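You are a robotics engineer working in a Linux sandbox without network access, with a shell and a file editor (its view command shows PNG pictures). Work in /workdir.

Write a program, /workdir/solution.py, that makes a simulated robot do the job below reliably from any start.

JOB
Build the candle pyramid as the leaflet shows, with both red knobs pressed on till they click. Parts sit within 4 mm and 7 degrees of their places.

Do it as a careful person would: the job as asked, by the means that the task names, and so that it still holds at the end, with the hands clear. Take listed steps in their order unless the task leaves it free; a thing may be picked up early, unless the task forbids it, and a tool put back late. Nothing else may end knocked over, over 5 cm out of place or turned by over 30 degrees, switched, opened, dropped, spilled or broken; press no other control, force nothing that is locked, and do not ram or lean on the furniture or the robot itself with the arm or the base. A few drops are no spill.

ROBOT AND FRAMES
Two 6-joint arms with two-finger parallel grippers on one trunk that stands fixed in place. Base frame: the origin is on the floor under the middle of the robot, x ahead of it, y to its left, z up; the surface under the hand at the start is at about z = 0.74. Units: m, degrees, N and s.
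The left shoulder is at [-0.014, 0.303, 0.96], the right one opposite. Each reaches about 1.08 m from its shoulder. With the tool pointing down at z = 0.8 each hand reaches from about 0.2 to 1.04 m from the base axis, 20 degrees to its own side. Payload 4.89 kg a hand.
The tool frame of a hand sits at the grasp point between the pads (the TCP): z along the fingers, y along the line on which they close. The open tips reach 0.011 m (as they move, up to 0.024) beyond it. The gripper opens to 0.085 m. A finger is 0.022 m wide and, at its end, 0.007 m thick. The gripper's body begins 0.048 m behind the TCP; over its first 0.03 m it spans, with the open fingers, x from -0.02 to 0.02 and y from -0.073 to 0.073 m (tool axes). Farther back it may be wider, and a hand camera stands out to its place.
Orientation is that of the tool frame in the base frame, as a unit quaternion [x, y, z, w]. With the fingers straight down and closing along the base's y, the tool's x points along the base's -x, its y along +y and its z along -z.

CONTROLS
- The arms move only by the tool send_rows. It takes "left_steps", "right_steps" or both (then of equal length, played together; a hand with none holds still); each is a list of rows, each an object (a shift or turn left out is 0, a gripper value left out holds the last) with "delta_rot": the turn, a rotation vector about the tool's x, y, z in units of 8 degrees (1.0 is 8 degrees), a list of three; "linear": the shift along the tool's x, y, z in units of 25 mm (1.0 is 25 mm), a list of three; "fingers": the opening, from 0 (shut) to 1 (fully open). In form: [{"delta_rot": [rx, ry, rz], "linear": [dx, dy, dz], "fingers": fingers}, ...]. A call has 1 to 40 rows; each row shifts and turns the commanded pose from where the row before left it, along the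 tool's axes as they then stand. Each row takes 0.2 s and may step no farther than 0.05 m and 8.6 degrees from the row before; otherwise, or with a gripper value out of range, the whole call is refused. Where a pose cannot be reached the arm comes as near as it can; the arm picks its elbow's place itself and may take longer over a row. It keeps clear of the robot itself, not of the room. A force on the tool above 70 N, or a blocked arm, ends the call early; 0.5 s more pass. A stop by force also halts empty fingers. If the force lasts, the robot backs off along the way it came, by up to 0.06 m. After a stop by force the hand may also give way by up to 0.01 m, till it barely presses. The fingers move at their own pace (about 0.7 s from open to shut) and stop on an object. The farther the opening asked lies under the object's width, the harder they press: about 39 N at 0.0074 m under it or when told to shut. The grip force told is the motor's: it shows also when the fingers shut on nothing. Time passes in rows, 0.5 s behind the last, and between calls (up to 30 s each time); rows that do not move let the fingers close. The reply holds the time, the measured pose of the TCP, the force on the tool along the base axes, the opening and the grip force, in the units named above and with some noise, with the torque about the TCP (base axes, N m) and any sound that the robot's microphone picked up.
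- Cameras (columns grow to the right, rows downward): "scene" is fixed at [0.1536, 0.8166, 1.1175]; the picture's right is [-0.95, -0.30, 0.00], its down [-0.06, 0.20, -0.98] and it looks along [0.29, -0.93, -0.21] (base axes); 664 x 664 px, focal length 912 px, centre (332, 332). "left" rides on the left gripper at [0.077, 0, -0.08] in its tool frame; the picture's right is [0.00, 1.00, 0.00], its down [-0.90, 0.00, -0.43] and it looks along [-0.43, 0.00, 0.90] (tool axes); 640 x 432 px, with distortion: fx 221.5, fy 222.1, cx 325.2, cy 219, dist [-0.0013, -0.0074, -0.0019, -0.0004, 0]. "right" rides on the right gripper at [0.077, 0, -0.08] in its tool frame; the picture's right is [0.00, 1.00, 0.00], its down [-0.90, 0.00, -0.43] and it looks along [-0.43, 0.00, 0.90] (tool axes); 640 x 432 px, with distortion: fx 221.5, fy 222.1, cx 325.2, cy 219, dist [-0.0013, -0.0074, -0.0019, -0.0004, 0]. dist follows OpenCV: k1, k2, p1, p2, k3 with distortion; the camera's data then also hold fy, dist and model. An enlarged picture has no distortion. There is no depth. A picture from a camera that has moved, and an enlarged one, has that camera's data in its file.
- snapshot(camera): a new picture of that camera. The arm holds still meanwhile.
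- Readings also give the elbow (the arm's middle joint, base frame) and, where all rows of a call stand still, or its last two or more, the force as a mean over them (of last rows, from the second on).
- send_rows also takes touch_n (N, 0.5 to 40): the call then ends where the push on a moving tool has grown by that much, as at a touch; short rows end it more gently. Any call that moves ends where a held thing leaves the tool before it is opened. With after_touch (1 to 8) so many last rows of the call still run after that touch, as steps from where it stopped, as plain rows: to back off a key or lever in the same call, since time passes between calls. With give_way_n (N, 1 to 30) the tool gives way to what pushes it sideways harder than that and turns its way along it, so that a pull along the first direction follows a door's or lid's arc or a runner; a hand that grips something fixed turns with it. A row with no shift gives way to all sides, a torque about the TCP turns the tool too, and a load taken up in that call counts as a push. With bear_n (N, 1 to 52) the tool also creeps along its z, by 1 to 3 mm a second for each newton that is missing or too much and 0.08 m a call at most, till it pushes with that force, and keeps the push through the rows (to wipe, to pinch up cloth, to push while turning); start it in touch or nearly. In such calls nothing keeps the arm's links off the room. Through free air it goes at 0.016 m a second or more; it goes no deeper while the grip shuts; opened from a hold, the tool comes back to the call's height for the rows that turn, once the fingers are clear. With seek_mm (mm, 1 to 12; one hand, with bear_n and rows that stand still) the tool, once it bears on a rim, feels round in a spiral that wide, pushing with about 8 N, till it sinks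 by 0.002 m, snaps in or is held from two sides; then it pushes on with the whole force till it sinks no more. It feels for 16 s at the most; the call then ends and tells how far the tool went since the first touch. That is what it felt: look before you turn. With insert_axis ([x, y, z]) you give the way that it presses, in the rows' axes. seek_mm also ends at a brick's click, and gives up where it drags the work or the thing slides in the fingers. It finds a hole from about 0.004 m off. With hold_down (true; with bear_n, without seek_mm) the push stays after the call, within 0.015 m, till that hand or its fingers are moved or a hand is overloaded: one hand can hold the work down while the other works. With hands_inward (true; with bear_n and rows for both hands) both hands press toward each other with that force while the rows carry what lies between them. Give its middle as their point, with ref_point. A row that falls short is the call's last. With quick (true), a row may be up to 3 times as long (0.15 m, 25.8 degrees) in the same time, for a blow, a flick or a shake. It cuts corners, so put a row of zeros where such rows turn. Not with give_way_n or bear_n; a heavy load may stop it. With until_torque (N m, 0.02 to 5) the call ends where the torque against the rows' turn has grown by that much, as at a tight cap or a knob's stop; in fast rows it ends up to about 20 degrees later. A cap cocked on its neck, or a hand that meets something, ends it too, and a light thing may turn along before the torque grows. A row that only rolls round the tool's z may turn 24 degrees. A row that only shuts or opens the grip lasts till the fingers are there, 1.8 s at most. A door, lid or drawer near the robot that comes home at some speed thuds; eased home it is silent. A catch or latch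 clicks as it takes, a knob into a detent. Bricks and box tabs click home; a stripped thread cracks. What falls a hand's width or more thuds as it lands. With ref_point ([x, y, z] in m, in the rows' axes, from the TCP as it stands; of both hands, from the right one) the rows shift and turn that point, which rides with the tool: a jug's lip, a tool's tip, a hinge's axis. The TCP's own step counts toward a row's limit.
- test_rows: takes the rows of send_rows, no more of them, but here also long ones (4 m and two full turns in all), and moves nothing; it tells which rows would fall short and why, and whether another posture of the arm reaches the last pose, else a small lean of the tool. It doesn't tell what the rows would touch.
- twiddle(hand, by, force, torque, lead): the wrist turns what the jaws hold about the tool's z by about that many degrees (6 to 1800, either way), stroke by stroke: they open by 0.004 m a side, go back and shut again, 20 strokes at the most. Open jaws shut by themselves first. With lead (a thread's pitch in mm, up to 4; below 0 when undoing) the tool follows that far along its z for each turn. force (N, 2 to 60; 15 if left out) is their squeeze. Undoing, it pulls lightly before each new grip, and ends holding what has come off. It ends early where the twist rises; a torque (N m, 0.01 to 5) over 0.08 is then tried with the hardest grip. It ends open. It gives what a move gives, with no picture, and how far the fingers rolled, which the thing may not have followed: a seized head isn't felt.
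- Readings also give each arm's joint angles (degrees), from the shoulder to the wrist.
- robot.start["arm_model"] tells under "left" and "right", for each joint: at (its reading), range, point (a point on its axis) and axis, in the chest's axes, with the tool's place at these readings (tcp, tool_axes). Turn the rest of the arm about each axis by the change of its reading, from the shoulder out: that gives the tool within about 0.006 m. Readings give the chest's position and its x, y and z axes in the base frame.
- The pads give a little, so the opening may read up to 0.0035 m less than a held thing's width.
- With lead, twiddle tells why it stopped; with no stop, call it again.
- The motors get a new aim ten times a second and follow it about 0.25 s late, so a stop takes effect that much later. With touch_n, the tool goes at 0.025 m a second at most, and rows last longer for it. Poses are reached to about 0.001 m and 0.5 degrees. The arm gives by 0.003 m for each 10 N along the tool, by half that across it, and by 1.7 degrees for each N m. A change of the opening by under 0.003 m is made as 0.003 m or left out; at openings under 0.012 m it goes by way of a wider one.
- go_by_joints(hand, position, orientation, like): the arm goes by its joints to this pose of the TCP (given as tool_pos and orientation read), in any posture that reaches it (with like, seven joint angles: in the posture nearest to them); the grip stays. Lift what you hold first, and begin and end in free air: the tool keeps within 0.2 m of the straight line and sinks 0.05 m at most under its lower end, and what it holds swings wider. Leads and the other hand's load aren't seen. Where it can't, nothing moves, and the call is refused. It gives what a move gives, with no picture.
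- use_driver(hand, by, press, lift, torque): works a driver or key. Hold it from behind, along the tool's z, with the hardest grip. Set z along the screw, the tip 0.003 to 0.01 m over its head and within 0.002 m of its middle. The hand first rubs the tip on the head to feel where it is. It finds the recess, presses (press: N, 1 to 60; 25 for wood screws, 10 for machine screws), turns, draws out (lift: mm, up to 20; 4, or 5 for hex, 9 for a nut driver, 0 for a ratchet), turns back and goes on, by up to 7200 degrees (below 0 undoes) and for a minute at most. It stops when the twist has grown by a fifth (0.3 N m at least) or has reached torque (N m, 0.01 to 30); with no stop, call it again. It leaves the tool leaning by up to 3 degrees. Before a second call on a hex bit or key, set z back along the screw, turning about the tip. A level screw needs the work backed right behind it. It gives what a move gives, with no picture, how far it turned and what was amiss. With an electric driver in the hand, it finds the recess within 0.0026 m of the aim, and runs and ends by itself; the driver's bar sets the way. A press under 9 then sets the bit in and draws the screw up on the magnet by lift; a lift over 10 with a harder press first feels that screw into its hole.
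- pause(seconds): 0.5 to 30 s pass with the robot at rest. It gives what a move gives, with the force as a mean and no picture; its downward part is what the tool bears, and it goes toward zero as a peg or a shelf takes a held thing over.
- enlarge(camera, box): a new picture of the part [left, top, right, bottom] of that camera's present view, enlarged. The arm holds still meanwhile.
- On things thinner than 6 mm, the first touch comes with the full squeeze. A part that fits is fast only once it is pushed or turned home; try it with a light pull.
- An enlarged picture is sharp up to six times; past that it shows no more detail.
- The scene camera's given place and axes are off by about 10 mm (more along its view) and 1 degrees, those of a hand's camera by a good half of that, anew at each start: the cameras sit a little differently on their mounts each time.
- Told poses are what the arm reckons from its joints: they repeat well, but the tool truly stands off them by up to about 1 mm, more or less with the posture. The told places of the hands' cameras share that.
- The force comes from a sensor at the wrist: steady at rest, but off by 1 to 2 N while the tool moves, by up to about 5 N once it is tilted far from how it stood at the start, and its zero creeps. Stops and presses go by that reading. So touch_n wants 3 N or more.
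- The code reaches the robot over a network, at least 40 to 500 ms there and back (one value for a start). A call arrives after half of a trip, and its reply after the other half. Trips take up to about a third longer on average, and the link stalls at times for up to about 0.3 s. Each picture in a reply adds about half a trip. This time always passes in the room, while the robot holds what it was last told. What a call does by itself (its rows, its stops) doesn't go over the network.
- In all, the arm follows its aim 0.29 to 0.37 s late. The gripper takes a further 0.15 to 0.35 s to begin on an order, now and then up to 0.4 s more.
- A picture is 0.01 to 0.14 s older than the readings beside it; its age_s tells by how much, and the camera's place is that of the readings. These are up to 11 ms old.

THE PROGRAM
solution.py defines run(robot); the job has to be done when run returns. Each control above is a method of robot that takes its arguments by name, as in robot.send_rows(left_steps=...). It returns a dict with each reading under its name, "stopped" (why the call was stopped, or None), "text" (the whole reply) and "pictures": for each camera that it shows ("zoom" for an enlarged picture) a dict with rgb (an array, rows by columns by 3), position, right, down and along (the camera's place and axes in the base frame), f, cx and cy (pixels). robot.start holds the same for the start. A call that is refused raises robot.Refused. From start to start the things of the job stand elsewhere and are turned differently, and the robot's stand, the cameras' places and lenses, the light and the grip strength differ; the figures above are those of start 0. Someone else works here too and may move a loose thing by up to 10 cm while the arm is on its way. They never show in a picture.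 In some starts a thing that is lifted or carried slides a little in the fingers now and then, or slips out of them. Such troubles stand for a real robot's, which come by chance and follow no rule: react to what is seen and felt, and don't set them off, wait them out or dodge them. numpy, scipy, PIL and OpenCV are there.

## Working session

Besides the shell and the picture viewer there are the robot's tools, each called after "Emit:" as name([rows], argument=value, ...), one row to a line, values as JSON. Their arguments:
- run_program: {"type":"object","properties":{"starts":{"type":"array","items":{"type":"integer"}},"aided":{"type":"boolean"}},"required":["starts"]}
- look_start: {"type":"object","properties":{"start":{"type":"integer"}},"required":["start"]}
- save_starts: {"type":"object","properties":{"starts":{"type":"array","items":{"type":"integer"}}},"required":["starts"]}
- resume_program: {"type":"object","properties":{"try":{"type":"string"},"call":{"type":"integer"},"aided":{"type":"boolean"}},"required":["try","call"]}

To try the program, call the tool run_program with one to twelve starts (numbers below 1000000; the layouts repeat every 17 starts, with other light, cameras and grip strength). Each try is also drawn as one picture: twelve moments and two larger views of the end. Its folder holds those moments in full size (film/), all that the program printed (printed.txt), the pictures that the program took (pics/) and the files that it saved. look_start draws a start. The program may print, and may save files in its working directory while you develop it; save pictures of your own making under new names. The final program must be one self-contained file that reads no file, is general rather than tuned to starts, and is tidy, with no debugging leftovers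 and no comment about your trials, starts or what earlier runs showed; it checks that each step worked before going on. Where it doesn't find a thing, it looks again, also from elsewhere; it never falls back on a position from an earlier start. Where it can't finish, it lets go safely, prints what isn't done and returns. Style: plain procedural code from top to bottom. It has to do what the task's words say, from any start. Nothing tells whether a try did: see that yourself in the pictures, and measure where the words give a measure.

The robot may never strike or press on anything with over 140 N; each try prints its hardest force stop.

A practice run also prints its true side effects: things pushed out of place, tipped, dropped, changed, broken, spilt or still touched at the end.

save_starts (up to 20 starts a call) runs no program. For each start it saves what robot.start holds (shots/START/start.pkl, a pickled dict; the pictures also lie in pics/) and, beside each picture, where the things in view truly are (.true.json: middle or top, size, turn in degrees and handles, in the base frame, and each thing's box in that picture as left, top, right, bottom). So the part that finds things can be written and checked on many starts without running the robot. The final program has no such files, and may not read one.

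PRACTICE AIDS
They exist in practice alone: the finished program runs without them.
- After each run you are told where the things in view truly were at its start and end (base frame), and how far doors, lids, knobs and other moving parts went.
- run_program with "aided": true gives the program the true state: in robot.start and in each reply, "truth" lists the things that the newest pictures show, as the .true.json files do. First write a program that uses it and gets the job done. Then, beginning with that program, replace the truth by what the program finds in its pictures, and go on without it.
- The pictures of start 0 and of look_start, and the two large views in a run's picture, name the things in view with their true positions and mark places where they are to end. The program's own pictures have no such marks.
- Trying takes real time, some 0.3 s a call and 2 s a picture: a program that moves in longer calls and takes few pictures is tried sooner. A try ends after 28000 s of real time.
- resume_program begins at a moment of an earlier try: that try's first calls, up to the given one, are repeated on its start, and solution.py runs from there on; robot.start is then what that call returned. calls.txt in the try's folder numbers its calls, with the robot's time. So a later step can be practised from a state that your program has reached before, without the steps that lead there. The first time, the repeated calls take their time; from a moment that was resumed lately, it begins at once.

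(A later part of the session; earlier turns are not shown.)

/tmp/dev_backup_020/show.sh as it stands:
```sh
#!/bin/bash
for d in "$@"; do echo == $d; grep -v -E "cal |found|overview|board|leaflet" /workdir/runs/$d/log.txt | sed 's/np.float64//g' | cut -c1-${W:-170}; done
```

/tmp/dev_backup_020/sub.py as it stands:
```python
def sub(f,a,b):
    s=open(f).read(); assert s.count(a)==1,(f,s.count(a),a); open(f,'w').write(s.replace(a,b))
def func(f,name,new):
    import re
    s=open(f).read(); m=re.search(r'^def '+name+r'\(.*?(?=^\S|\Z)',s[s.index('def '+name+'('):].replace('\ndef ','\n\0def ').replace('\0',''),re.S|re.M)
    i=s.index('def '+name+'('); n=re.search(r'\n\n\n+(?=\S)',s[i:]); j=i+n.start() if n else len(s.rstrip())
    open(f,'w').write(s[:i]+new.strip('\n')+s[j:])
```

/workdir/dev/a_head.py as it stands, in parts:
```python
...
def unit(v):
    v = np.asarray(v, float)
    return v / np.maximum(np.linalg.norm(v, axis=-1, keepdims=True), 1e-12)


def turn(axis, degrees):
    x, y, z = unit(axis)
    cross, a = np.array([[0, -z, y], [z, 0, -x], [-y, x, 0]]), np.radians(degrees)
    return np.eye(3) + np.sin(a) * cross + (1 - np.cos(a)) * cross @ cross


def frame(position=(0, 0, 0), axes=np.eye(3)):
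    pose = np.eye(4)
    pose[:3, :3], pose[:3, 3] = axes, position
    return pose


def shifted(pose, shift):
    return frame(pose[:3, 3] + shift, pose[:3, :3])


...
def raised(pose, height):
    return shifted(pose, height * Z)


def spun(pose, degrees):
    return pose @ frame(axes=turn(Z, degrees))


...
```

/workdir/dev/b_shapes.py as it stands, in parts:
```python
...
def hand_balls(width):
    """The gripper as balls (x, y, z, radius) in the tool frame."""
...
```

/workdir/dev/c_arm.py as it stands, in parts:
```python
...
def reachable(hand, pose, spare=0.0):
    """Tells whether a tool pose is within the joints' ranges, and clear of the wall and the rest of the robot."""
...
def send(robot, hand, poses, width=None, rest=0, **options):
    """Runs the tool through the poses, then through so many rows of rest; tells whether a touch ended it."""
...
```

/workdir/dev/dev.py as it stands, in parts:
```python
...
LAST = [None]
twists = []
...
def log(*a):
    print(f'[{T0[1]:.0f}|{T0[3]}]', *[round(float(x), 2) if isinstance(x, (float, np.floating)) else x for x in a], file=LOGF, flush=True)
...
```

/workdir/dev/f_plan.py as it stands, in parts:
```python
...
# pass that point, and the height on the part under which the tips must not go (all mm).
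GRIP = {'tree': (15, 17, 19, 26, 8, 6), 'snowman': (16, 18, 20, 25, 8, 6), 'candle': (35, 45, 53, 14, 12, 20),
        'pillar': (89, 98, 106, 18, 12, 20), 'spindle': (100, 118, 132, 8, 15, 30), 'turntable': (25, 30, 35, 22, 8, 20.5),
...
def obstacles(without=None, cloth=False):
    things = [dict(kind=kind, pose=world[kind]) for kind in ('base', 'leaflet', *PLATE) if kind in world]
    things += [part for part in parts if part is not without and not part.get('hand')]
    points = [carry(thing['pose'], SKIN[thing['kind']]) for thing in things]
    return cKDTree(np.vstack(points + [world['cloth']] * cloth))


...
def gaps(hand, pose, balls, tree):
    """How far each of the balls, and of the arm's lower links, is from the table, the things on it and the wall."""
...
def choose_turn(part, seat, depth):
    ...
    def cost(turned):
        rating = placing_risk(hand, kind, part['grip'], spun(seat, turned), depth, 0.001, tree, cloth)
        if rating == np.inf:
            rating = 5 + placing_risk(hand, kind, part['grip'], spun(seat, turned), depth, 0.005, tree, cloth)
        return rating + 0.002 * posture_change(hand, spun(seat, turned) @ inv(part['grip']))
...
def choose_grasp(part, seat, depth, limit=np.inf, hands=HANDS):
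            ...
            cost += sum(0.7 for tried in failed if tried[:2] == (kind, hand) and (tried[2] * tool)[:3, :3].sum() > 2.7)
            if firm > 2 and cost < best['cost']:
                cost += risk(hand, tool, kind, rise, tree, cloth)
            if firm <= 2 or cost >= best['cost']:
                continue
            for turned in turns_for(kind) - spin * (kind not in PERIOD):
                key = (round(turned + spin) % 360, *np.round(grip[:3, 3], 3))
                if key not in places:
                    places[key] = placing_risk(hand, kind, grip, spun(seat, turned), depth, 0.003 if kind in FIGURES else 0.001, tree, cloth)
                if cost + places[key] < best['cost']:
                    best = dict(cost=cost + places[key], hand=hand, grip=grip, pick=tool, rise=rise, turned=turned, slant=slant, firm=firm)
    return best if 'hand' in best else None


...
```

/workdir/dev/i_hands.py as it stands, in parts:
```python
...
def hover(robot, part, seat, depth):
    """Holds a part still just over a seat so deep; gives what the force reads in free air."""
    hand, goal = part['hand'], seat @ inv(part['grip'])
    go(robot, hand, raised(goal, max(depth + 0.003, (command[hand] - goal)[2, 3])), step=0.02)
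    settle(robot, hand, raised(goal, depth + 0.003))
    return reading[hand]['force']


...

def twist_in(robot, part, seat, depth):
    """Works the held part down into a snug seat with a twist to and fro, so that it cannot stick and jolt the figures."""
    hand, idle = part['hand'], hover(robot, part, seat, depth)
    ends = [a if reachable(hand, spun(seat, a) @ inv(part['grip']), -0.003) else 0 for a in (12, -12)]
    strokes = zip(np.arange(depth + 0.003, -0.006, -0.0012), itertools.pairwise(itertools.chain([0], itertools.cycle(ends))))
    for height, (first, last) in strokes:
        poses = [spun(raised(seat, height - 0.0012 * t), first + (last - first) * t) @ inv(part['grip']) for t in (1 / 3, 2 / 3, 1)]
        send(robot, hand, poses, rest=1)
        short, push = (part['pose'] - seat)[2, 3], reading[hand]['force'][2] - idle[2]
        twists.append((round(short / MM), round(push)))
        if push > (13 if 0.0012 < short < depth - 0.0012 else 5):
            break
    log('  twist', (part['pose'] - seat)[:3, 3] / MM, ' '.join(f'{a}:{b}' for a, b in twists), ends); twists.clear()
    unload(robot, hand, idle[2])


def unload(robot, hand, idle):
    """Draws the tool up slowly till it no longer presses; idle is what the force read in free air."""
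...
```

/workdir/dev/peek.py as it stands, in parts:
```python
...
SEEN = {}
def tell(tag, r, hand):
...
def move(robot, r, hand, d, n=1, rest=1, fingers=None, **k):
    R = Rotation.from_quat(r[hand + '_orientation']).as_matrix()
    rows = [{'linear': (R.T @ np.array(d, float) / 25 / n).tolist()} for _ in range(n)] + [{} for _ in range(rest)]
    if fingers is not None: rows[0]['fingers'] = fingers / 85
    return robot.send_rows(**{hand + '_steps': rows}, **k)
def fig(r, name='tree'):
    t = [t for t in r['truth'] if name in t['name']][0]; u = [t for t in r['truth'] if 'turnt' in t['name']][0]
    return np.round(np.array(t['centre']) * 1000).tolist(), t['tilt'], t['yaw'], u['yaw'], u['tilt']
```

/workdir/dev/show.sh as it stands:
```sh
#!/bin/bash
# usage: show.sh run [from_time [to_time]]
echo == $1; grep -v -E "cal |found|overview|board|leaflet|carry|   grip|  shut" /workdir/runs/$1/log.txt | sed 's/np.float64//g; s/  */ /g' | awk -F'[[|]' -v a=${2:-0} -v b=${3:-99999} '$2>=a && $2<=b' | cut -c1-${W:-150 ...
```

```bash
cd /workdir/runs && ls | tail -20; cd /workdir/dev && W=170 ./show.sh ../runs/036_start215 | head -90
```

```text
028_start5
029_start5
030_start5
031_start5
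032_start5
033_start5
034_start5
035_start5
036_start206
036_start210
036_start212
036_start215
036_start216
036_start218
037_start215
038_start215
039_start215
040_start218
041_start218
042_start218
== ../runs/036_start215
[3|3] find base 0.64 0.82 [0.74 0.06 0.76] 56.33
[9|8] find base 1.13 0.99 [0.75 0.06 0.75] -124.34
[14|11] find base 1.01 0.99 [0.75 0.07 0.75] -124.24
[18|14] find base 0.94 0.99 [0.74 0.06 0.75] -124.32
[24|17] find base 0.92 0.97 [0.75 0.06 0.75] -124.32
[27|20] find base 0.99 0.96 [0.75 0.06 0.75] -124.25
[30|23] find base 0.99 0.97 [0.75 0.06 0.75] -124.29
[34|26] find base 1.0 0.97 [0.75 0.05 0.75] -124.22
[38|29] find base 1.0 0.94 [0.74 0.06 0.75] -124.27
[38|29] mount right 8 [ -0.65 -1.24 -10.49] [-0. 0.32 -0.32] [0.74 0.06 0.75] -124.27 0.8
[64|46] find base 1.15 0.98 [0.74 0.06 0.76] -123.28
[68|49] find base 1.1 0.99 [0.74 0.05 0.77] -123.48
[72|52] find base 0.86 0.99 [0.75 0.05 0.77] -123.51
[78|55] find base 1.04 0.96 [0.74 0.06 0.77] -123.47
[82|58] find base 1.04 0.96 [0.74 0.06 0.77] -123.48
[84|61] find base 1.04 0.96 [0.74 0.06 0.77] -123.58
[89|64] find base 1.06 0.94 [0.75 0.07 0.77] -123.55
[93|67] find base 1.0 0.99 [0.75 0.06 0.77] -123.53
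[93|67] mount left 8 [ 2.53 3.41 11.16] [-0.13 -0.58 0.29] [0.75 0.06 0.77] -123.53 0.8
[105|76] find base 0.92 0.94 [0.75 0.06 0.76] -124.06
[105|76] ranked [0.76, 0.67, 0.59]
[105|76] turntable (0, 0, -8) right ('slant', (0.0), 'firm', (11.0), 'cost', (0.32)) 
[147|84] inspect turntable [25, 26] share 0.92 moved [ 0.17 -0.02 -0.49] at [ 0.83 -0.14 0.75] tilt 0.14
[147|84] turntable (0, 0, -8) right ('slant', (0.0), 'firm', (11.0), 'cost', (0.0)) 
[170|100] base [27, 28] share 0.97 moved [-0.21 -0.49 -0.54] 0.07 0.03
[182|108] lower [-0.06 -0.26 -0.31] [-0.2 0. 1.2] True []
[190|116] inspect turntable [30, 31] share 0.71 moved [ 0.05 -0.51 -0.08] at [0.75 0.06 0.75] tilt 0.28
[190|116] seated turntable True 0.42 -0.08 0.29 False
[190|116] tree (0, 33, 12) right ('slant', (52.5), 'firm', (6.6), 'cost', (2.32)) 
[201|123] inspect tree [32, 33] share 0.94 moved [-2.97 -0.36 -1.22] at [0.55 0.09 0.75] tilt 99.44
[201|123] tree (0, 33, 12) right ('slant', (52.5), 'firm', (5.7), 'cost', (2.43)) 
[224|137] inspect turntable [34, 35] share 0.85 moved [-0.39 0.14 0.18] at [0.75 0.06 0.75] tilt 0.31
[236|145] dip [ 0.18 -0.23 2.27] [ 0.2 0.2 -0.6] False []
[244|153] inspect tree [37, 38] share 0.93 moved [-6.3 -6.48 4.07] at [0.77 0.03 0.77] tilt 15.94
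[244|153] seated tree True 3.41 3.01 15.97 False
[244|153] TROUBLE the tree is not in its seat
[282|179] find base 0.76 0.83 [0.75 0.06 0.76] -124.03
[296|188] review [46, 47, 48] 0.95 [0.21 0.46 0.62]
[296|188] review turntable 0.85 [ 0.22 0.19 15.02]
[304|194] inspect turntable [49, 50] share 0.86 moved [ 0.76 0.26 -0.12] at [0.75 0.06 0.75] tilt 0.06
[304|194] seated turntable True 0.42 -0.02 15.32 False
[328|211] inspect turntable [52, 53] share 0.77 moved [0.57 0.01 0.03] at [0.75 0.06 0.75] tilt 0.13
[328|211] seated turntable True 0.57 0.03 0.28 False
[328|211] ranked [0.74, 0.67, 0.6]
[328|211] ranked [0.54, 0.39, 0.35]
[328|211] near 0.65 [(0.74, 11), (0.73, 12), (0.7, 15), (0.53, 174), (0.53, 27)]
[328|211] tree (0, 33, 12) left ('slant', (0.0), 'firm', (8.4), 'cost', (0.32)) 
[365|218] inspect tree [54, 55] share 0.08 moved [12.6 -2.46 2.97] at [0.78 0.03 0.77] tilt 8.72
[370|224] near 0.26 [(0.15, 51), (0.14, 178), (0.14, 67), (0.13, 123), (0.12, 123)]
[370|224] again tree [56, 57] share 0.13 moved [ -4.94 -12.39 -3.15] tilt 33.01
[370|224] TROUBLE the tree is not where it was
[419|251] find base 0.87 0.87 [0.75 0.06 0.76] -123.87
[432|260] review [65, 66, 67] 0.97 [ 0.05 0.01 -0.08]
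[432|260] review turntable 0.86 [0.32 0.05 0.4 ]
[432|260] ranked [0.74, 0.67, 0.57]
[432|260] ranked [0.32, 0.31, 0.31]
[432|260] near 0.58 [(0.42, 20), (0.4, 145), (0.4, 131), (0.39, 18), (0.36, 148)]
[432|260] snowman (0, 33, 12) right ('slant', (60.0), 'firm', (7.2), 'cost', (2.79)) 
[475|268] inspect snowman [68, 69] share 0.63 moved [-1.65 -1.39 -1.45] at [0.4 0.12 0.75] tilt 99.19
[475|268] snowman (0, 33, 12) right ('slant', (60.0), 'firm', (6.1), 'cost', (2.38)) 
[498|283] inspect turntable [70, 71] share 0.75 moved [-0.6 -0.43 -0.2 ] at [0.75 0.06 0.75] tilt 0.34
[511|292] dip [0.16 0.1 4.36] [-0.5 0.3 1.1] True []
[514|294] dip [ 0.09 -0.02 4.26] [-0.7 0. 0.7] True []
[517|296] dip [ 0.21 -0.16 4.29] [-0.7 -0.2 1.1] True []
[525|302] dip [ 0.46 -0.41 5.67] [-0.2 0. 1.4] True []
[528|304] dip [ 0.46 -0.41 5.67] [ 0. -0.3 1.3] True []
[531|306] dip [ 0.56 -0.51 5.67] [-0.1 0. 1.4] True []
[540|312] dip [-0.02 -0.16 4.45] [-0.7 0.6 1.3] True []
[543|314] dip [ 0.07 -0.4 4.39] [-0.4 0.5 0.4] True []
[546|316] dip [ 0.13 -0.48 4.31] [-0.2 0.4 0.7] True []
[554|322] dip [0.54 0.02 4.24] [0.7 0.9 1.5] True []
[557|324] dip [ 0.44 -0.28 4.14] [0.8 0.5 1.1] True []
[560|326] dip [ 0.44 -0.28 4.14] [0.6 0.6 1.4] True []
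[568|332] dip [0.38 0.38 5.82] [-1.2 -0.3 1.1] True []
[571|334] dip [0.26 0.32 5.82] [-1. -0.3 1.2] True []
[574|336] dip [0.16 0.02 5.72] [-0.7 0.3 1.1] True []
[582|341] dip [ 0.31 -0.43 3.64] [ 0.5 -1. 2.9] False []
[590|346] dip [ 0.69 -0.59 4.04] [ 0.5 -0.3 3.2] False []
[591|348] TROUBLE the snowman does not go in
[609|357] astray [ 95.32 -91.4 -0.9 ] stopped in row 4 (right hand): the held thing left the tool; the commanded pose is now the measured one
[609|357] lost stopped in row 4 (right hand): the held thing left the tool; the commanded pose is now the measured one 0.0 [ 0.68 -0.11 1.03] ['heard: thud, thud']
[609|357] TROUBLE the snowman slipped out of the fingers
[641|384] find base 0.75 0.84 [0.75 0.06 0.76] -123.94
[654|393] review [90, 91, 92] 0.95 [-0.17 -0.1 -0.1 ]
[654|393] review turntable 0.91 [ 0.33 -0.01 3.04]
[654|393] ranked [0.76, 0.66, 0.59]
[654|393] ranked [0.31, 0.3, 0.32]
[654|393] near 0.58 [(0.41, 130), (0.39, 120), (0.38, 161), (0.37, 64), (0.36, 25)]
[654|393] ranked [0.3, 0.29, 0.4]
```

```bash
cd /workdir/dev && cat resume.sh build.sh peek.py; ls ../runs/036_start212/state* ../runs/036_start218/state* | tr '\n' ' '; grep -n "slant\|dip" ../runs/036_start212/log.txt | head -12;  grep -n "slant\|dip" ../runs/036_start218/log.txt | head -12; grep -n "dip" ../runs/036_start2{10,16}/log.txt
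```

```text
#!/bin/bash
# usage: resume.sh run call
cd /workdir/dev
python3 -c "
import base64;print('RESUME =',repr(base64.b64encode(open('/workdir/runs/$1/state$2.pkl','rb').read()).decode()))" > /tmp/resume.py
./build.sh /tmp/resume.py $3
#!/bin/bash
cd /workdir/dev
cat [a-k]_*.py dev.py $@ > ../solution.py
python3 -m py_compile ../solution.py && wc -l ../solution.py
import numpy as np
from scipy.spatial.transform import Rotation
SEEN = {}
def tell(tag, r, hand):
    out = []
    for t in r.get('truth', []):
        for k in ('base', 'tree', 'snow', 'turnt'):
            if k in t['name']:
                c = np.round(np.array(t['centre']) * 1000).astype(int).tolist() + [t.get('yaw') if k in ('base', 'turnt') else None, t.get('tilt')]
                if SEEN.get(k) != c: out.append((k, c))
                SEEN[k] = c
    print(tag, np.round(np.array(r[hand + '_tool_pos']) * 1000, 1).tolist(), r[hand + '_contact_force'], r[hand + '_gripper_width'], r[hand + '_gripper_force'], out or '', [l for l in r['text'].split('\n') if 'heard' in l] or '')
    return r
def move(robot, r, hand, d, n=1, rest=1, fingers=None, **k):
    R = Rotation.from_quat(r[hand + '_orientation']).as_matrix()
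    rows = [{'linear': (R.T @ np.array(d, float) / 25 / n).tolist()} for _ in range(n)] + [{} for _ in range(rest)]
    if fingers is not None: rows[0]['fingers'] = fingers / 85
    return robot.send_rows(**{hand + '_steps': rows}, **k)
def fig(r, name='tree'):
    t = [t for t in r['truth'] if name in t['name']][0]; u = [t for t in r['truth'] if 'turnt' in t['name']][0]
    return np.round(np.array(t['centre']) * 1000).tolist(), t['tilt'], t['yaw'], u['yaw'], u['tilt']
../runs/036_start212/state112.pkl ../runs/036_start212/state155.pkl ../runs/036_start212/state190.pkl ../runs/036_start212/state225.pkl ../runs/036_start212/state275.pkl ../runs/036_start212/state327.pkl ../runs/036_start212/state383.pkl ../runs/036_start212/state435.pkl ../runs/036_start212/state487.pkl ../runs/036_start212/state536.pkl ../runs/036_start212/state588.pkl ../runs/036_start212/state646.pkl ../runs/036_start212/state709.pkl ../runs/036_start212/state76.pkl ../runs/036_start212/state766.pkl ../runs/036_start218/state116.pkl ../runs/036_start218/state152.pkl ../runs/036_start218/state188.pkl ../runs/036_start218/state240.pkl ../runs/036_start218/state293.pkl ../runs/036_start218/state347.pkl ../runs/036_start218/state401.pkl ../runs/036_start218/state452.pkl ../runs/036_start218/state504.pkl ../runs/036_start218/state552.pkl ../runs/036_start218/state604.pkl ../runs/036_start218/state662.pkl ../runs/036_start218/state711.pkl ../runs/036_start218/state762.pkl ../runs/036_start218/state79.pkl 38:[99|76] turntable (0, 0, -8) left ('slant', np.float64(-7.5), 'firm', np.float64(10.6), 'cost', np.float64(0.09)) 
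40:[136|82] turntable (0, 0, -8) left ('slant', np.float64(-7.5), 'firm', np.float64(10.6), 'cost', np.float64(0.08)) 
48:[173|112] snowman (0, 33, 12) left ('slant', np.float64(-45.0), 'firm', np.float64(7.4), 'cost', np.float64(2.44)) 
50:[185|119] snowman (0, 33, 12) left ('slant', np.float64(-45.0), 'firm', np.float64(6.9), 'cost', np.float64(2.15)) 
57:[217|141]   dip [0.07 0.31 1.56] [ 0.   0.1 -0.3] False []
62:[230|155] tree (0, -33, 12) left ('slant', np.float64(90.0), 'firm', np.float64(6.7), 'cost', np.float64(2.73)) relay
64:[272|162] tree (0, -33, 12) right ('slant', np.float64(-97.5), 'firm', np.float64(5.4), 'cost', np.float64(1.98)) relay
66:[318|170] tree (0, -33, 12) right ('slant', np.float64(-97.5), 'firm', np.float64(6.5), 'cost', np.float64(1.07)) relay
72:[355|190] tree (0, -33, 12) right ('slant', np.float64(-52.5), 'firm', np.float64(6.8), 'cost', np.float64(2.39)) 
74:[362|197] tree (0, -33, 12) right ('slant', np.float64(-52.5), 'firm', np.float64(6.3), 'cost', np.float64(2.29)) 
80:[392|217]   dip [ 0.1  -0.05  2.5 ] [0.3 0.1 0.4] False []
83:[400|225] candle (51, 51, -11) right ('slant', np.float64(0.0), 'firm', np.float64(11.0), 'cost', np.float64(0.15)) 
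37:[106|79] turntable (0, 0, -8) left ('slant', np.float64(0.0), 'firm', np.float64(11.0), 'cost', np.float64(0.02)) 
39:[142|85] turntable (0, 0, -8) left ('slant', np.float64(0.0), 'firm', np.float64(11.0), 'cost', np.float64(0.0)) 
47:[182|116] tree (0, 33, 12) left ('slant', np.float64(7.5), 'firm', np.float64(9.3), 'cost', np.float64(0.49)) 
49:[196|123] tree (0, 33, 12) left ('slant', np.float64(7.5), 'firm', np.float64(8.9), 'cost', np.float64(0.44)) 
55:[230|144]   dip [-0.52 -0.09  1.71] [-0.2  0.7  0.3] False []
58:[238|152] snowman (0, -33, 12) left ('slant', np.float64(-52.5), 'firm', np.float64(7.1), 'cost', np.float64(2.35)) 
60:[246|159] snowman (0, -33, 12) left ('slant', np.float64(-52.5), 'firm', np.float64(6.8), 'cost', np.float64(2.2)) 
65:[277|180]   dip [0.17 0.14 2.18] [ 0.  -0.1  0.4] False []
68:[285|188] candle (51, 51, -11) left ('slant', np.float64(0.0), 'firm', np.float64(11.0), 'cost', np.float64(0.16)) 
70:[296|195] candle (51, 51, -11) left ('slant', np.float64(0.0), 'firm', np.float64(11.0), 'cost', np.float64(0.01)) 
79:[358|240] candle (-51, 51, -11) left ('slant', np.float64(0.0), 'firm', np.float64(11.0), 'cost', np.float64(0.02)) 
81:[368|247] candle (-51, 51, -11) left ('slant', np.float64(0.0), 'firm', np.float64(11.0), 'cost', np.float64(0.01)) 
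../runs/036_start210/log.txt:55:[254|144]   dip [ 0.4  -0.14  2.23] [-0.9 -0.5  1.1] False []
../runs/036_start210/log.txt:65:[310|181]   dip [-0.59 -0.11  1.95] [1.1 1.5 0.9] False []
../runs/036_start210/log.txt:68:[320|187]   dip [-0.01 -1.04  2.48] [-0.1 -0.6  0.1] False []
../runs/036_start216/log.txt:56:[202|141]   dip [-0.12 -0.01  3.01] [-0.3 -0.4  0. ] False []
../runs/036_start216/log.txt:96:[370|250]   dip [0.   0.13 2.2 ] [-0.3  0.1  0.5] False []
../runs/036_start216/log.txt:107:[417|287]   dip [ 1.07 -0.64  2.57] [ 0.5 -0.2  1.4] False []
```

```bash
cd /workdir/dev && cat sub.py && mkdir -p ../bak/036 && cp [a-k]_*.py dev.py ../bak/036/ && cat > /tmp/e.py <<'EOF'
from sub import *
func('i_hands.py', 'dip', '''def twist_ends(part, seat, most):
    """How far, up to so many degrees, there is room to turn the held part either way in its seat."""
    hand, tree = part['hand'], obstacles()
    balls = hand_balls(round(reading[hand]['width'], 3))

    def roomy(angle):
        tool = raised(spun(seat, angle) @ inv(part['grip']), 0.002)
        return reachable(hand, tool, -0.003) and gaps(hand, tool, balls, tree).min() > 0.001
    return [next((angle for angle in sign * np.arange(most, 0, -4) if roomy(angle)), 0) for sign in (1, -1)]


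def twist(robot, part, seat, start, end):
    """Moves the held part from one height and turn over its seat to another; tells how far short of the seat it ends."""
    poses = [spun(raised(seat, height), angle) @ inv(part['grip']) for height, angle in np.linspace(start, end, 4)[1:]]
    send(robot, part['hand'], poses, rest=1)
    return (part['pose'] - seat)[2, 3]


def dip(robot, part, seat, depth):
    """Works a figure's peg into its hole till it hangs just over its seat, and tells whether it does.

    The turntable tips if it is borne on, and a figure that drops onto it may jump out again.
    """
    hand, idle = part['hand'], hover(robot, part, seat, depth)
    state, step, jams = (depth + 0.003, 0), 0.0022, 0
    for angle in twist_ends(part, seat, 8) * 12:
        start, state = state, (state[0] - step, angle if state[0] > 0.003 or not step else state[1])
        short, push = twist(robot, part, seat, start, state), reading[hand]['force'][2] - idle[2]
        twists.append((round(short / MM, 1), round(push, 1), truly()))
        step, jams = np.clip(short - 0.0004, 0, 0.0011) * (push < 2), jams + (push >= 2)
        if jams > 3 or push < 2 and short < 0.0009:
            break
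    log('  dip', (part['pose'] - seat)[:3, 3] / MM, ' '.join(':'.join(map(str, t)) for t in twists)); twists.clear()
    return push < 2 and short < 0.002
''')
func('i_hands.py', 'twist_in', '''def twist_in(robot, part, seat, depth):
    """Works the held part down into a snug seat with a twist to and fro, so that it cannot stick and jolt the figures."""
    hand, idle = part['hand'], hover(robot, part, seat, depth)
    states = zip(np.arange(depth + 0.003, -0.007, -0.0012), itertools.chain([0], itertools.cycle(twist_ends(part, seat, 12))))
    for start, end in itertools.pairwise(states):
        short, push = twist(robot, part, seat, start, end), reading[hand]['force'][2] - idle[2]
        twists.append((round(short / MM), round(push)))
        if push > (13 if 0.0012 < short < depth - 0.0012 else 5):
            break
    log('  twist', (part['pose'] - seat)[:3, 3] / MM, ' '.join(f'{a}:{b}' for a, b in twists), twist_ends(part, seat, 12)); twists.clear()
    unload(robot, hand, idle[2])
''')
sub('f_plan.py', "'tree': (15, 17, 19, 26, 8, 6), 'snowman': (16, 18, 20, 25, 8, 6)", "'tree': (15, 17, 20, 26, 8, 8.7), 'snowman': (16, 18, 21, 25, 8, 8.7)")
sub('f_plan.py', "0.003 if kind in FIGURES else 0.001, tree", "0.001, tree")
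EOF
PYTHONPATH=. python3 /tmp/e.py && cat >> dev.py <<'EOF'
def truly(name='turnt', key='tilt'):
    t = [t for t in LAST[0].get('truth', []) if name in t['name']]
    return t[0].get(key) if t else ''
EOF
cat > /tmp/x.py <<'EOF'
def insert(robot, part, seat, depth):
    hand = part['hand']
    ahead = unit((seat - world['base'])[:3, 3] * [1, 1, 0])
    log('ends', twist_ends(part, seat, 8))
    for forth, aside in [(0, 0), (1, 0), (-1, 0), (0, 1), (0, -1), (1.5, 0), (-1.5, 0), (0, 1.5), (0, -1.5), (2, 0), (-2, 0), (0, 2), (0, -2), (1, 1), (-1, -1), (1, -1), (-1, 1), (3, 0), (-3, 0)]:
        yaw = truly('turnt', 'yaw')
        if forth == aside == 0: yaw0 = yaw
        s = frame(axes=turn(Z, yaw - yaw0)) @ shifted(seat, -world['base'][:3, 3]); s = frame(s[:3, 3] + world['base'][:3, 3], seat[:3, :3])
        aim = shifted(s, (forth * ahead + aside * np.cross(ahead, Z)) * MM)
        ok = dip(robot, part, aim, depth)
        go(robot, hand, raised(command[hand], depth + 0.003 - (part['pose'] - seat)[2, 3]), step=0.002, rest=1)
        log('==', forth, aside, ok, 'yaw', truly('turnt', 'yaw'), truly('turnt', 'centre'), 'tree', truly('tree', 'centre'), truly('tree'))
    raise SystemExit
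EOF
./resume.sh 036_start218 152 /tmp/x.py
```

```text
def sub(f,a,b):
    s=open(f).read(); assert s.count(a)==1,(f,s.count(a),a); open(f,'w').write(s.replace(a,b))
def func(f,name,new):
    import re
    s=open(f).read(); m=re.search(r'^def '+name+r'\(.*?(?=^\S|\Z)',s[s.index('def '+name+'('):].replace('\ndef ','\n\0def ').replace('\0',''),re.S|re.M)
    i=s.index('def '+name+'('); n=re.search(r'\n\n\n+(?=\S)',s[i:]); j=i+n.start() if n else len(s.rstrip())
    open(f,'w').write(s[:i]+new.strip('\n')+s[j:])
1909 ../solution.py
```

Emit:
resume_program(try="036_start218", call=152, aided=true)

```text
start 218: the program ran to its end; ended at 618 s after 249 calls; force stops 0; side effects: pyramid snowman is still touched; picture: runs/043_start218/film.png
truly, at the start (base frame, m): pyramid base middle [0.668, 0.152, 0.751], turned -115.0 degrees; thin candle middle [0.448, 0.322, 0.778], turned -53.0 degrees; thin candle middle [0.49, 0.266, 0.778], turned -53.0 degrees; thin candle middle [0.493, 0.355, 0.778], turned -53.0 degrees; thin candle middle [0.535, 0.299, 0.778], turned -53.0 degrees; turned pillar middle [0.524, 0.409, 0.814], turned -53.0 degrees; turned pillar middle [0.596, 0.313, 0.814], turned -53.0 degrees; wooden tree middle [0.403, 0.288, 0.778], turned -53.0 degrees; wooden snowman middle [0.525, 0.146, 0.751], turned 41.0 degrees; thin spindle middle [0.56, 0.361, 0.817], turned -53.0 degrees; white turntable middle [0.792, -0.035, 0.767], turned -45.0 degrees; green beam middle [0.762, -0.122, 0.764], turned -45.0 degrees; vane wheel middle [1.002, -0.081, 0.778], turned 46.0 degrees; round knob middle [0.841, -0.134, 0.768], turned 135.0 degrees; round knob middle [0.868, -0.241, 0.768], turned 129.0 degrees; green t-shirt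 middle [0.65, 0.522, 0.775], its own corners (two of the hem, then the upper outer ends) [[0.596, 0.438, 0.742], [0.669, 0.492, 0.741], [0.75, 0.523, 0.741], [0.556, 0.567, 0.741]], the middle of its top edge [0.691, 0.618, 0.748], 22% lying open
truly, at the end (base frame, m): pyramid base middle [0.668, 0.153, 0.751], turned -114.0 degrees; thin candle middle [0.452, 0.322, 0.779], turned -51.0 degrees; thin candle middle [0.49, 0.266, 0.778], turned -53.0 degrees; thin candle middle [0.493, 0.355, 0.778], turned -53.0 degrees; turned pillar middle [0.524, 0.409, 0.814], turned -53.0 degrees; turned pillar middle [0.595, 0.313, 0.814], turned -53.0 degrees; wooden tree middle [0.611, -0.078, 0.752], turned 54.0 degrees; wooden snowman middle [0.642, 0.168, 0.798], turned 42.0 degrees; thin spindle middle [0.56, 0.361, 0.817], turned -53.0 degrees; white turntable middle [0.668, 0.153, 0.771], turned -120.0 degrees; green beam middle [0.762, -0.122, 0.764], turned -45.0 degrees; vane wheel middle [1.002, -0.081, 0.778], turned 46.0 degrees; round knob middle [0.841, -0.134, 0.768], turned 135.0 degrees; round knob middle [0.868, -0.241, 0.768], turned 129.0 degrees; small peg board middle [0.491, 0.31, 0.749], turned -53.0 degrees; large peg board middle [0.866, -0.06, 0.749], turned -45.0 degrees
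```

```bash
cd /workdir/runs && cat 043_start218/log.txt | cut -c1-330
```

```text
[238|152] snowman (0, -33, 12) left ('slant', np.float64(-52.5), 'firm', np.float64(5.8), 'cost', np.float64(2.45)) 
[245|159]   inspect snowman [40, 41] share 0.64 moved [-1.3  -0.39  0.03] at [0.51 0.17 0.76] tilt 98.99
[245|159] snowman (0, -33, 12) left ('slant', np.float64(-52.5), 'firm', np.float64(5.8), 'cost', np.float64(2.32)) 
[257|166]   shut 23.9 [-1.7 -0.6  1.4] [0.53 0.3  0.13]
[258|167]    carry [[0.53, 0.14, 0.8], [0.53, 0.14, 0.82], [0.62, 0.16, 0.82], [0.62, 0.16, 0.82]]
[268|175]   inspect turntable [42, 43] share 0.78 moved [-0.45 -0.03 -0.37] at [0.67 0.15 0.75] tilt 0.2
[270|178]    grip 44 0.77 0.84
[270|178]   grip 44 share 0.84 shift [ 0.68  0.1  -0.61] foot [ 0.68  0.33 -0.61] turn [ 0.53 -0.11 -0.  ]
[270|178] ends [np.int64(8), np.int64(-8)]
[286|188]   dip [0.71 0.39 0.44] 7.7:0.4:0 7.0:-0.6:0 5.5:0.1:0 4.4:-0.4:0 3.2:0.0:0 2.0:-0.2:0 1.1:-0.5:0 0.4:0.5:0
[288|189] == 0 0 True yaw -114.0 [0.668, 0.153, 0.771] tree [0.698, 0.139, 0.791] 0
[304|199]   dip [0.58 0.35 0.17] 7.7:0.3:0 6.7:0.9:0 5.7:0.2:0 4.3:-0.2:0 3.1:0.2:0 2.0:0.1:0 1.2:0.3:0 0.2:1.0:1
[306|200] == 1 0 True yaw -116.0 [0.667, 0.152, 0.771] tree [0.611, -0.078, 0.752] 99
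[324|212]   dip [0.57 0.17 0.63] 7.7:0.0:0 7.3:2.2:2 6.9:0.3:0 5.5:-0.3:0 4.4:0.2:0 3.1:-0.6:0 1.7:-0.1:0 0.6:-0.4:0
[326|213] == -1 0 True yaw -118.0 [0.669, 0.152, 0.771] tree [0.611, -0.078, 0.752] 99
[346|226]   dip [ 0.22 -0.57  0.41] 8.5:0.2:0 7.5:-0.2:0 6.9:2.9:4 5.8:-0.7:0 4.7:-0.1:0 3.7:-0.3:0 2.3:-0.2:0 1.2:-0.2:0 0.4:0.5:0
[348|227] == 0 1 True yaw -120.0 [0.668, 0.152, 0.771] tree [0.611, -0.078, 0.752] 99
[366|239]   dip [0.95 0.28 0.41] 8.1:0.4:0 6.3:-0.4:0 4.9:-0.1:0 4.0:-0.4:0 2.4:0.1:0 2.1:-0.6:0 1.1:0.0:0 0.4:1.5:0
[368|240] == 0 -1 True yaw -120.0 [0.668, 0.152, 0.771] tree [0.611, -0.078, 0.752] 99
[386|252]   dip [ 0.02 -0.28  0.47] 7.6:0.1:0 7.0:0.4:1 5.3:0.6:3 4.6:0.3:2 3.4:0.1:1 2.5:-0.5:0 1.6:0.2:0 0.5:0.7:0
[388|253] == 1.5 0 True yaw -120.0 [0.667, 0.153, 0.771] tree [0.611, -0.078, 0.752] 99
[404|263]   dip [ 0.87 -0.19  7.2 ] 7.8:0.1:0 7.3:2.0:3 7.6:1.4:0 7.3:3.6:4 7.1:5.1:4 7.2:3.4:4
[405|264] == -1.5 0 False yaw -120.0 [0.667, 0.153, 0.771] tree [0.611, -0.078, 0.752] 99
[423|276]   dip [ 0.37 -0.39  0.71] 8.0:0.0:0 7.2:0.4:0 5.7:-0.1:0 5.0:-0.2:0 3.7:0.0:0 2.8:-0.1:0 1.6:-0.1:0 0.3:2.5:0 0.7:0.8:0
[425|277] == 0 1.5 True yaw -123.0 [0.668, 0.153, 0.771] tree [0.611, -0.078, 0.752] 99
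[441|287]   dip [ 1.02 -0.34  0.6 ] 7.6:0.2:0 6.6:0.2:0 5.9:0.0:1 4.6:-0.6:0 3.5:0.3:0 2.2:0.1:0 1.1:-0.1:0 0.6:1.2:0
[443|288] == 0 -1.5 True yaw -121.0 [0.668, 0.152, 0.771] tree [0.611, -0.078, 0.752] 99
[459|299]   dip [-0.01  0.19  6.42] 7.9:0.1:0 7.9:0.2:0 6.5:0.9:4 6.5:2.5:4 6.5:4.0:4 6.4:2.1:4 6.4:4.8:4
[461|300] == 2 0 False yaw -121.0 [0.668, 0.153, 0.771] tree [0.611, -0.078, 0.752] 99
[473|308]   dip [ 0.01 -0.09  6.8 ] 8.1:0.1:0 7.7:0.4:0 7.0:2.8:4 7.0:4.0:4 7.1:3.0:4 6.8:4.1:4
[475|309] == -2 0 False yaw -119.0 [0.668, 0.153, 0.771] tree [0.611, -0.078, 0.752] 99
[492|320]   dip [ 0.31 -0.01  0.81] 8.3:0.0:0 7.7:-0.9:0 6.5:-0.7:0 4.8:-0.3:0 3.3:-0.4:0 2.5:-0.1:0 1.4:-0.2:0 0.8:0.4:0
[494|321] == 0 2 True yaw -123.0 [0.667, 0.153, 0.771] tree [0.611, -0.078, 0.752] 99
[506|329]   dip [ 0.57 -0.19  6.58] 8.1:0.5:0 7.7:-0.3:0 7.0:3.5:4 6.7:3.2:4 6.8:3.1:4 6.6:3.9:4
[507|330] == 0 -2 False yaw -121.0 [0.668, 0.153, 0.771] tree [0.611, -0.078, 0.752] 99
[523|340]   dip [ 1.   -0.26  0.74] 8.0:0.6:0 7.8:0.3:0 5.9:0.5:0 4.9:0.1:0 4.2:0.3:0 2.6:-0.3:0 1.4:0.2:0 0.7:1.4:0
[525|341] == 1 1 True yaw -123.0 [0.667, 0.153, 0.771] tree [0.611, -0.078, 0.752] 99
[551|358]   dip [-0.39 -0.83  0.77] 8.4:-0.2:0 7.5:0.0:0 6.3:-0.1:0 5.4:0.0:0 4.4:0.7:0 3.5:0.1:0 1.5:-0.1:0 0.9:0.7:0 0.9:0.7:0 0.6:3.2:0 0.8:3.3:0 0.6:3.5:1 0.8:3.5:0
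[553|359] == -1 -1 False yaw -122.0 [0.668, 0.152, 0.771] tree [0.611, -0.078, 0.752] 99
[569|369]   dip [0.81 0.16 0.74] 8.0:0.3:0 7.6:0.3:0 6.2:0.1:0 5.4:0.4:0 3.6:0.6:0 3.5:-0.1:0 2.1:0.3:0 0.7:0.6:0
[571|370] == 1 -1 True yaw -121.0 [0.667, 0.153, 0.771] tree [0.611, -0.078, 0.752] 99
[585|379]   dip [ 0.46 -0.51  6.88] 7.9:0.7:0 7.6:2.1:0 7.1:2.3:2 7.7:1.8:0 7.1:3.2:4 6.9:3.6:4
[586|380] == -1 1 False yaw -120.0 [0.667, 0.153, 0.771] tree [0.611, -0.078, 0.752] 99
[602|391]   dip [0.16 0.16 6.27] 8.0:0.1:0 7.4:0.8:1 6.7:2.9:4 6.4:2.4:4 6.6:3.6:4 6.2:1.2:4 6.3:5.0:4
[604|392] == 3 0 False yaw -119.0 [0.667, 0.153, 0.771] tree [0.611, -0.078, 0.752] 99
[616|400]   dip [0.73 0.77 7.18] 7.7:0.3:0 7.6:2.3:2 7.6:1.4:1 7.1:4.2:4 7.2:4.7:4 7.2:3.7:4
[618|401] == -3 0 False yaw -120.0 [0.668, 0.153, 0.771] tree [0.611, -0.078, 0.752] 99
[618|401] real 457.94
```

```bash
cd /workdir/runs/043_start218 && ls | head -20; sed -n 1,3p calls.txt | cut -c1-200; grep -n "thud" calls.txt printed.txt | head; sed -n 195,203p calls.txt | cut -c1-250
```

```text
calls.txt
film
film.png
log.txt
pics
printed.txt
solution.py
state152.pkl
v040.pkl
v040.png
v041.pkl
v041.png
v042.pkl
v042.png
v043.pkl
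v043.png
v044.pkl
v044.png
1 1.6 s send_rows
2 3.2 s send_rows
3 3.4 s enlarge
195 297.3 s send_rows
196 299.0 s send_rows
197 300.6 s send_rows
198 302.2 s send_rows
199 303.9 s send_rows
200 305.9 s send_rows
201 306.9 s send_rows
202 308.3 s send_rows
203 309.7 s send_rows
```

```bash
cd /workdir/dev && cat peek.py > ../solution.py && cat >> ../solution.py <<'EOF'
def run(robot):
    r = tell('start', robot.start, 'left'); print(r['text'][-300:])
    for k in range(12):
        r = tell(f'up{k}', move(robot, r, 'left', (0, 0, 1.0), rest=1), 'left')
EOF
```

```text
(no output)
```

Emit:
resume_program(try="043_start218", call=199, aided=true)

```text
start 218: the program ran to its end; ended at 319 s after 12 calls; force stops 0; side effects: pyramid snowman is still touched; picture: runs/044_start218/film.png
truly, at the start (base frame, m): pyramid base middle [0.668, 0.152, 0.751], turned -115.0 degrees; thin candle middle [0.448, 0.322, 0.778], turned -53.0 degrees; thin candle middle [0.49, 0.266, 0.778], turned -53.0 degrees; thin candle middle [0.493, 0.355, 0.778], turned -53.0 degrees; thin candle middle [0.535, 0.299, 0.778], turned -53.0 degrees; turned pillar middle [0.524, 0.409, 0.814], turned -53.0 degrees; turned pillar middle [0.596, 0.313, 0.814], turned -53.0 degrees; wooden tree middle [0.403, 0.288, 0.778], turned -53.0 degrees; wooden snowman middle [0.525, 0.146, 0.751], turned 41.0 degrees; thin spindle middle [0.56, 0.361, 0.817], turned -53.0 degrees; white turntable middle [0.792, -0.035, 0.767], turned -45.0 degrees; green beam middle [0.762, -0.122, 0.764], turned -45.0 degrees; vane wheel middle [1.002, -0.081, 0.778], turned 46.0 degrees; round knob middle [0.841, -0.134, 0.768], turned 135.0 degrees; round knob middle [0.868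, -0.241, 0.768], turned 129.0 degrees; green t-shirt middle [0.65, 0.522, 0.775], its own corners (two of the hem, then the upper outer ends) [[0.596, 0.438, 0.742], [0.669, 0.492, 0.741], [0.75, 0.523, 0.741], [0.556, 0.567, 0.741]], the middle of its top edge [0.691, 0.618, 0.748], 22% lying open
truly, at the end (base frame, m): pyramid base middle [0.668, 0.152, 0.751], turned -115.0 degrees; thin candle middle [0.448, 0.322, 0.778], turned -53.0 degrees; thin candle middle [0.49, 0.266, 0.778], turned -53.0 degrees; thin candle middle [0.493, 0.355, 0.778], turned -53.0 degrees; turned pillar middle [0.524, 0.409, 0.814], turned -53.0 degrees; turned pillar middle [0.595, 0.313, 0.814], turned -53.0 degrees; wooden tree middle [0.611, -0.078, 0.752], turned 54.0 degrees; wooden snowman middle [0.637, 0.167, 0.802], turned 42.0 degrees; thin spindle middle [0.56, 0.361, 0.817], turned -53.0 degrees; white turntable middle [0.667, 0.152, 0.771], turned -116.0 degrees; green beam middle [0.762, -0.122, 0.764], turned -45.0 degrees; vane wheel middle [1.002, -0.081, 0.778], turned 46.0 degrees; round knob middle [0.841, -0.134, 0.768], turned 135.0 degrees; round knob middle [0.868, -0.241, 0.768], turned 129.0 degrees; small peg board middle [0.491, 0.31, 0.749], turned -53.0 degrees; large peg board middle [0.866, -0.06, 0.749], turned -45.0 degrees
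start [622.9, 167.6, 795.7] [-0.5, -1.3, 1.2] 0.0239 36.8 [('base', [668, 152, 751, -115.0, 0]), ('tree', [611, -78, 752, None, 99]), ('snow', [637, 167, 790, None, 1]), ('turnt', [667, 152, 772, -116.0, 1])] 
3
right_gripper_force: 0.1
right_joint angles: [-45.6, -23.7, 0.0, 132.6, 108.9, 90.2, -23.9]
right_elbow: [-0.054, -0.2931, 1.3491]
left joints allow a turn about the tool's z of: [180.0, -160.0]
chest position: [-0.0002, -0.0, 0.9599]
chest axes: [[1.0, 0.0, 0.0], [0.0, 1.0, 0.0], [0.0, 0.0, 1.0]]
up0 [622.9, 167.6, 795.8] [0.0, -1.3, 0.9] 0.0239 36.8 [('turnt', [667, 152, 772, -116.0, 0])] 
up1 [622.8, 167.5, 796.9] [0.0, -1.1, 0.3] 0.0239 36.6 [('snow', [637, 167, 792, None, 1]), ('turnt', [667, 152, 771, -116.0, 0])] 
up2 [622.9, 167.5, 797.7] [-0.4, -0.9, 0.7] 0.0239 37.1  
up3 [622.6, 167.4, 798.7] [-0.1, -1.1, 0.1] 0.0239 36.6 [('snow', [637, 167, 793, None, 1])] 
up4 [622.8, 167.4, 799.7] [-0.1, -1.1, 0.3] 0.0239 36.7 [('snow', [637, 167, 794, None, 1])] 
up5 [622.7, 167.5, 800.9] [0.1, -1.0, 0.2] 0.0239 36.7 [('snow', [637, 167, 795, None, 1])] 
up6 [622.7, 167.6, 801.7] [0.2, -1.0, 0.2] 0.0239 37.3 [('snow', [637, 167, 796, None, 1])] 
up7 [622.8, 167.7, 802.9] [-0.2, -1.2, -0.1] 0.0239 36.6 [('snow', [637, 167, 797, None, 1])] 
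up8 [622.8, 167.7, 804.4] [-0.6, -1.3, 0.3] 0.0239 36.6 [('snow', [637, 167, 799, None, 1])] 
up9 [622.9, 167.4, 805.5] [-0.3, -1.0, 0.2] 0.0239 37.0 [('snow', [637, 167, 800, None, 1])] 
up10 [622.8, 167.6, 806.5] [-0.2, -0.7, -0.3] 0.0239 37.2 [('snow', [637, 167, 801, None, 1])] 
up11 [622.6, 167.5, 807.6] [-0.6, -0.2, 0.0] 0.0239 37.1 [('snow', [637, 167, 802, None, 1])]
```

```bash
cd /workdir/dev && cat > /tmp/x.py <<'EOF'
ORDER = 'PCT'
def insert(robot, part, seat, depth):
    hand = part['hand']; rng = np.random.default_rng(1)
    yaw0 = truly('turnt', 'yaw')
    def aim_now(spread):
        s = frame(axes=turn(Z, truly('turnt', 'yaw') - yaw0)) @ shifted(seat, -world['base'][:3, 3])
        return frame(s[:3, 3] + world['base'][:3, 3] + np.r_[rng.uniform(-spread, spread, 2), 0] * MM, seat[:3, :3])
    def check(tag, out):
        out.append(f"{(part['pose'] - seat)[2, 3] / MM:.1f}:{reading[hand]['force'][2] - idle:.0f}:{truly()}")
        if truly('tree') > 5:
            log('POP', tag, ' '.join(out), truly('tree', 'centre')); raise SystemExit
    idle = hover(robot, part, seat, depth)[2]
    for mode in ORDER:
        out = []
        if mode == 'P':
            for k in range(25):
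                aim = aim_now(0.6); hover(robot, part, aim, depth)
                go(robot, hand, raised(aim @ inv(part['grip']), 0.002), step=0.001, rest=1, touch_n=4); check(('plain down', k), out)
                go(robot, hand, raised(aim @ inv(part['grip']), 0.010), step=0.002, rest=1); check(('plain up', k), [])
        if mode == 'C':
            for k in range(30):
                if k % 6 == 0:
                    aim = aim_now(0.5); hover(robot, part, aim, depth)
                    go(robot, hand, raised(aim @ inv(part['grip']), 0.002), step=0.001, rest=1, touch_n=4); check(('plain down', k), [])
                go(robot, hand, raised(aim @ inv(part['grip']), -0.0002), step=0.001, rest=1); check(('contact down', k), out)
                go(robot, hand, raised(aim @ inv(part['grip']), 0.002), step=0.001, rest=1); check(('contact up', k), [])
        if mode == 'T':
            for k in range(15):
                aim = aim_now(0.6); hover(robot, part, aim, depth); state = (0.010, 0)
                for j in range(7):
                    start, state = state, (state[0] - 0.0012, 8 * (-1) ** j)
                    twist(robot, part, aim, start, state); check(('twist down', k, j), out if j in (3, 6) else [])
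                go(robot, hand, raised(spun(aim, 8) @ inv(part['grip']), 0.010), step=0.002, rest=1); check(('twist up', k), [])
        log(mode, ' '.join(out))
    raise SystemExit
EOF
./resume.sh 036_start218 152 /tmp/x.py
```

```text
1931 ../solution.py
```

Emit:
resume_program(try="036_start218", call=152, aided=true)

```text
start 218: the program ran to its end; ended at 290 s after 38 calls; force stops 0; side effects: pyramid snowman is still touched; picture: runs/045_start218/film.png
truly, at the start (base frame, m): pyramid base middle [0.668, 0.152, 0.751], turned -115.0 degrees; thin candle middle [0.448, 0.322, 0.778], turned -53.0 degrees; thin candle middle [0.49, 0.266, 0.778], turned -53.0 degrees; thin candle middle [0.493, 0.355, 0.778], turned -53.0 degrees; thin candle middle [0.535, 0.299, 0.778], turned -53.0 degrees; turned pillar middle [0.524, 0.409, 0.814], turned -53.0 degrees; turned pillar middle [0.596, 0.313, 0.814], turned -53.0 degrees; wooden tree middle [0.403, 0.288, 0.778], turned -53.0 degrees; wooden snowman middle [0.525, 0.146, 0.751], turned 41.0 degrees; thin spindle middle [0.56, 0.361, 0.817], turned -53.0 degrees; white turntable middle [0.792, -0.035, 0.767], turned -45.0 degrees; green beam middle [0.762, -0.122, 0.764], turned -45.0 degrees; vane wheel middle [1.002, -0.081, 0.778], turned 46.0 degrees; round knob middle [0.841, -0.134, 0.768], turned 135.0 degrees; round knob middle [0.868, -0.241, 0.768], turned 129.0 degrees; green t-shirt middle [0.65, 0.522, 0.775], its own corners (two of the hem, then the upper outer ends) [[0.596, 0.438, 0.742], [0.669, 0.492, 0.741], [0.75, 0.523, 0.741], [0.556, 0.567, 0.741]], the middle of its top edge [0.691, 0.618, 0.748], 22% lying open
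truly, at the end (base frame, m): pyramid base middle [0.668, 0.152, 0.751], turned -115.0 degrees; thin candle middle [0.448, 0.322, 0.778], turned -53.0 degrees; thin candle middle [0.49, 0.266, 0.778], turned -53.0 degrees; thin candle middle [0.493, 0.355, 0.778], turned -53.0 degrees; turned pillar middle [0.524, 0.409, 0.814], turned -53.0 degrees; turned pillar middle [0.595, 0.313, 0.814], turned -53.0 degrees; wooden tree middle [0.692, 0.136, 0.793], turned -28.0 degrees; wooden snowman middle [0.637, 0.167, 0.793], turned 50.0 degrees; thin spindle middle [0.56, 0.361, 0.817], turned -53.0 degrees; white turntable middle [0.668, 0.152, 0.771], turned -116.0 degrees; green beam middle [0.762, -0.122, 0.764], turned -45.0 degrees; vane wheel middle [1.002, -0.081, 0.778], turned 46.0 degrees; round knob middle [0.841, -0.134, 0.768], turned 135.0 degrees; round knob middle [0.868, -0.241, 0.768], turned 129.0 degrees; small peg board middle [0.491, 0.31, 0.749], turned -53.0 degrees; large peg board middle [0.866, -0.06, 0.749], turned -45.0 degrees
```

```bash
cd /workdir/runs && tail -n +6 $(ls -d 0*_start218 | tail -1)/log.txt | cut -c1-600
```

```text
[268|175]   inspect turntable [42, 43] share 0.8 moved [-0.36 -0.01 -0.48] at [0.67 0.15 0.75] tilt 0.29
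[270|178]    grip 44 0.68 0.83
[270|178]   grip 44 share 0.83 shift [ 0.04  0.11 -0.53] foot [-0.12  0.38 -0.52] turn [0.89 0.41 0.  ]
[290|190] POP ('plain down', 1) 1.9:0:0 2.8:-0:0 [0.692, 0.136, 0.793]
[290|190] real 49.21
```

```bash
cd /workdir/dev && tail -14 ../runs/045_start218/calls.txt | tr '\n' ';'; cat peek.py > ../solution.py && cat >> ../solution.py <<'EOF'
def run(robot):
    r = tell('start', robot.start, 'left')
    for c in range(6):
        for k in range(16):
            r0 = dict(SEEN); r = move(robot, r, 'left', (0, 0, -0.5), rest=0)
            t = fig(r)
            if c == 0 or t[1] or t[4]: print(c, k, np.round(np.array(r['left_tool_pos']) * 1000, 1).tolist(), r['left_contact_force'], t)
            if t[1] > 5: 
                p = robot.enlarge(camera='left', box=[220, 60, 440, 280]); return
        r = move(robot, r, 'left', (0, 0, 8), n=4); print('up', fig(r))
EOF
```

```text
177 270.3 s send_rows;178 270.5 s enlarge;179 271.8 s send_rows;180 273.2 s send_rows;181 274.6 s send_rows;182 276.0 s send_rows;183 277.0 s send_rows;184 278.5 s send_rows;185 279.9 s send_rows;186 282.7 s send_rows;187 284.7 s send_rows;188 285.8 s send_rows;189 287.2 s send_rows;190 290.1 s send_rows;
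```

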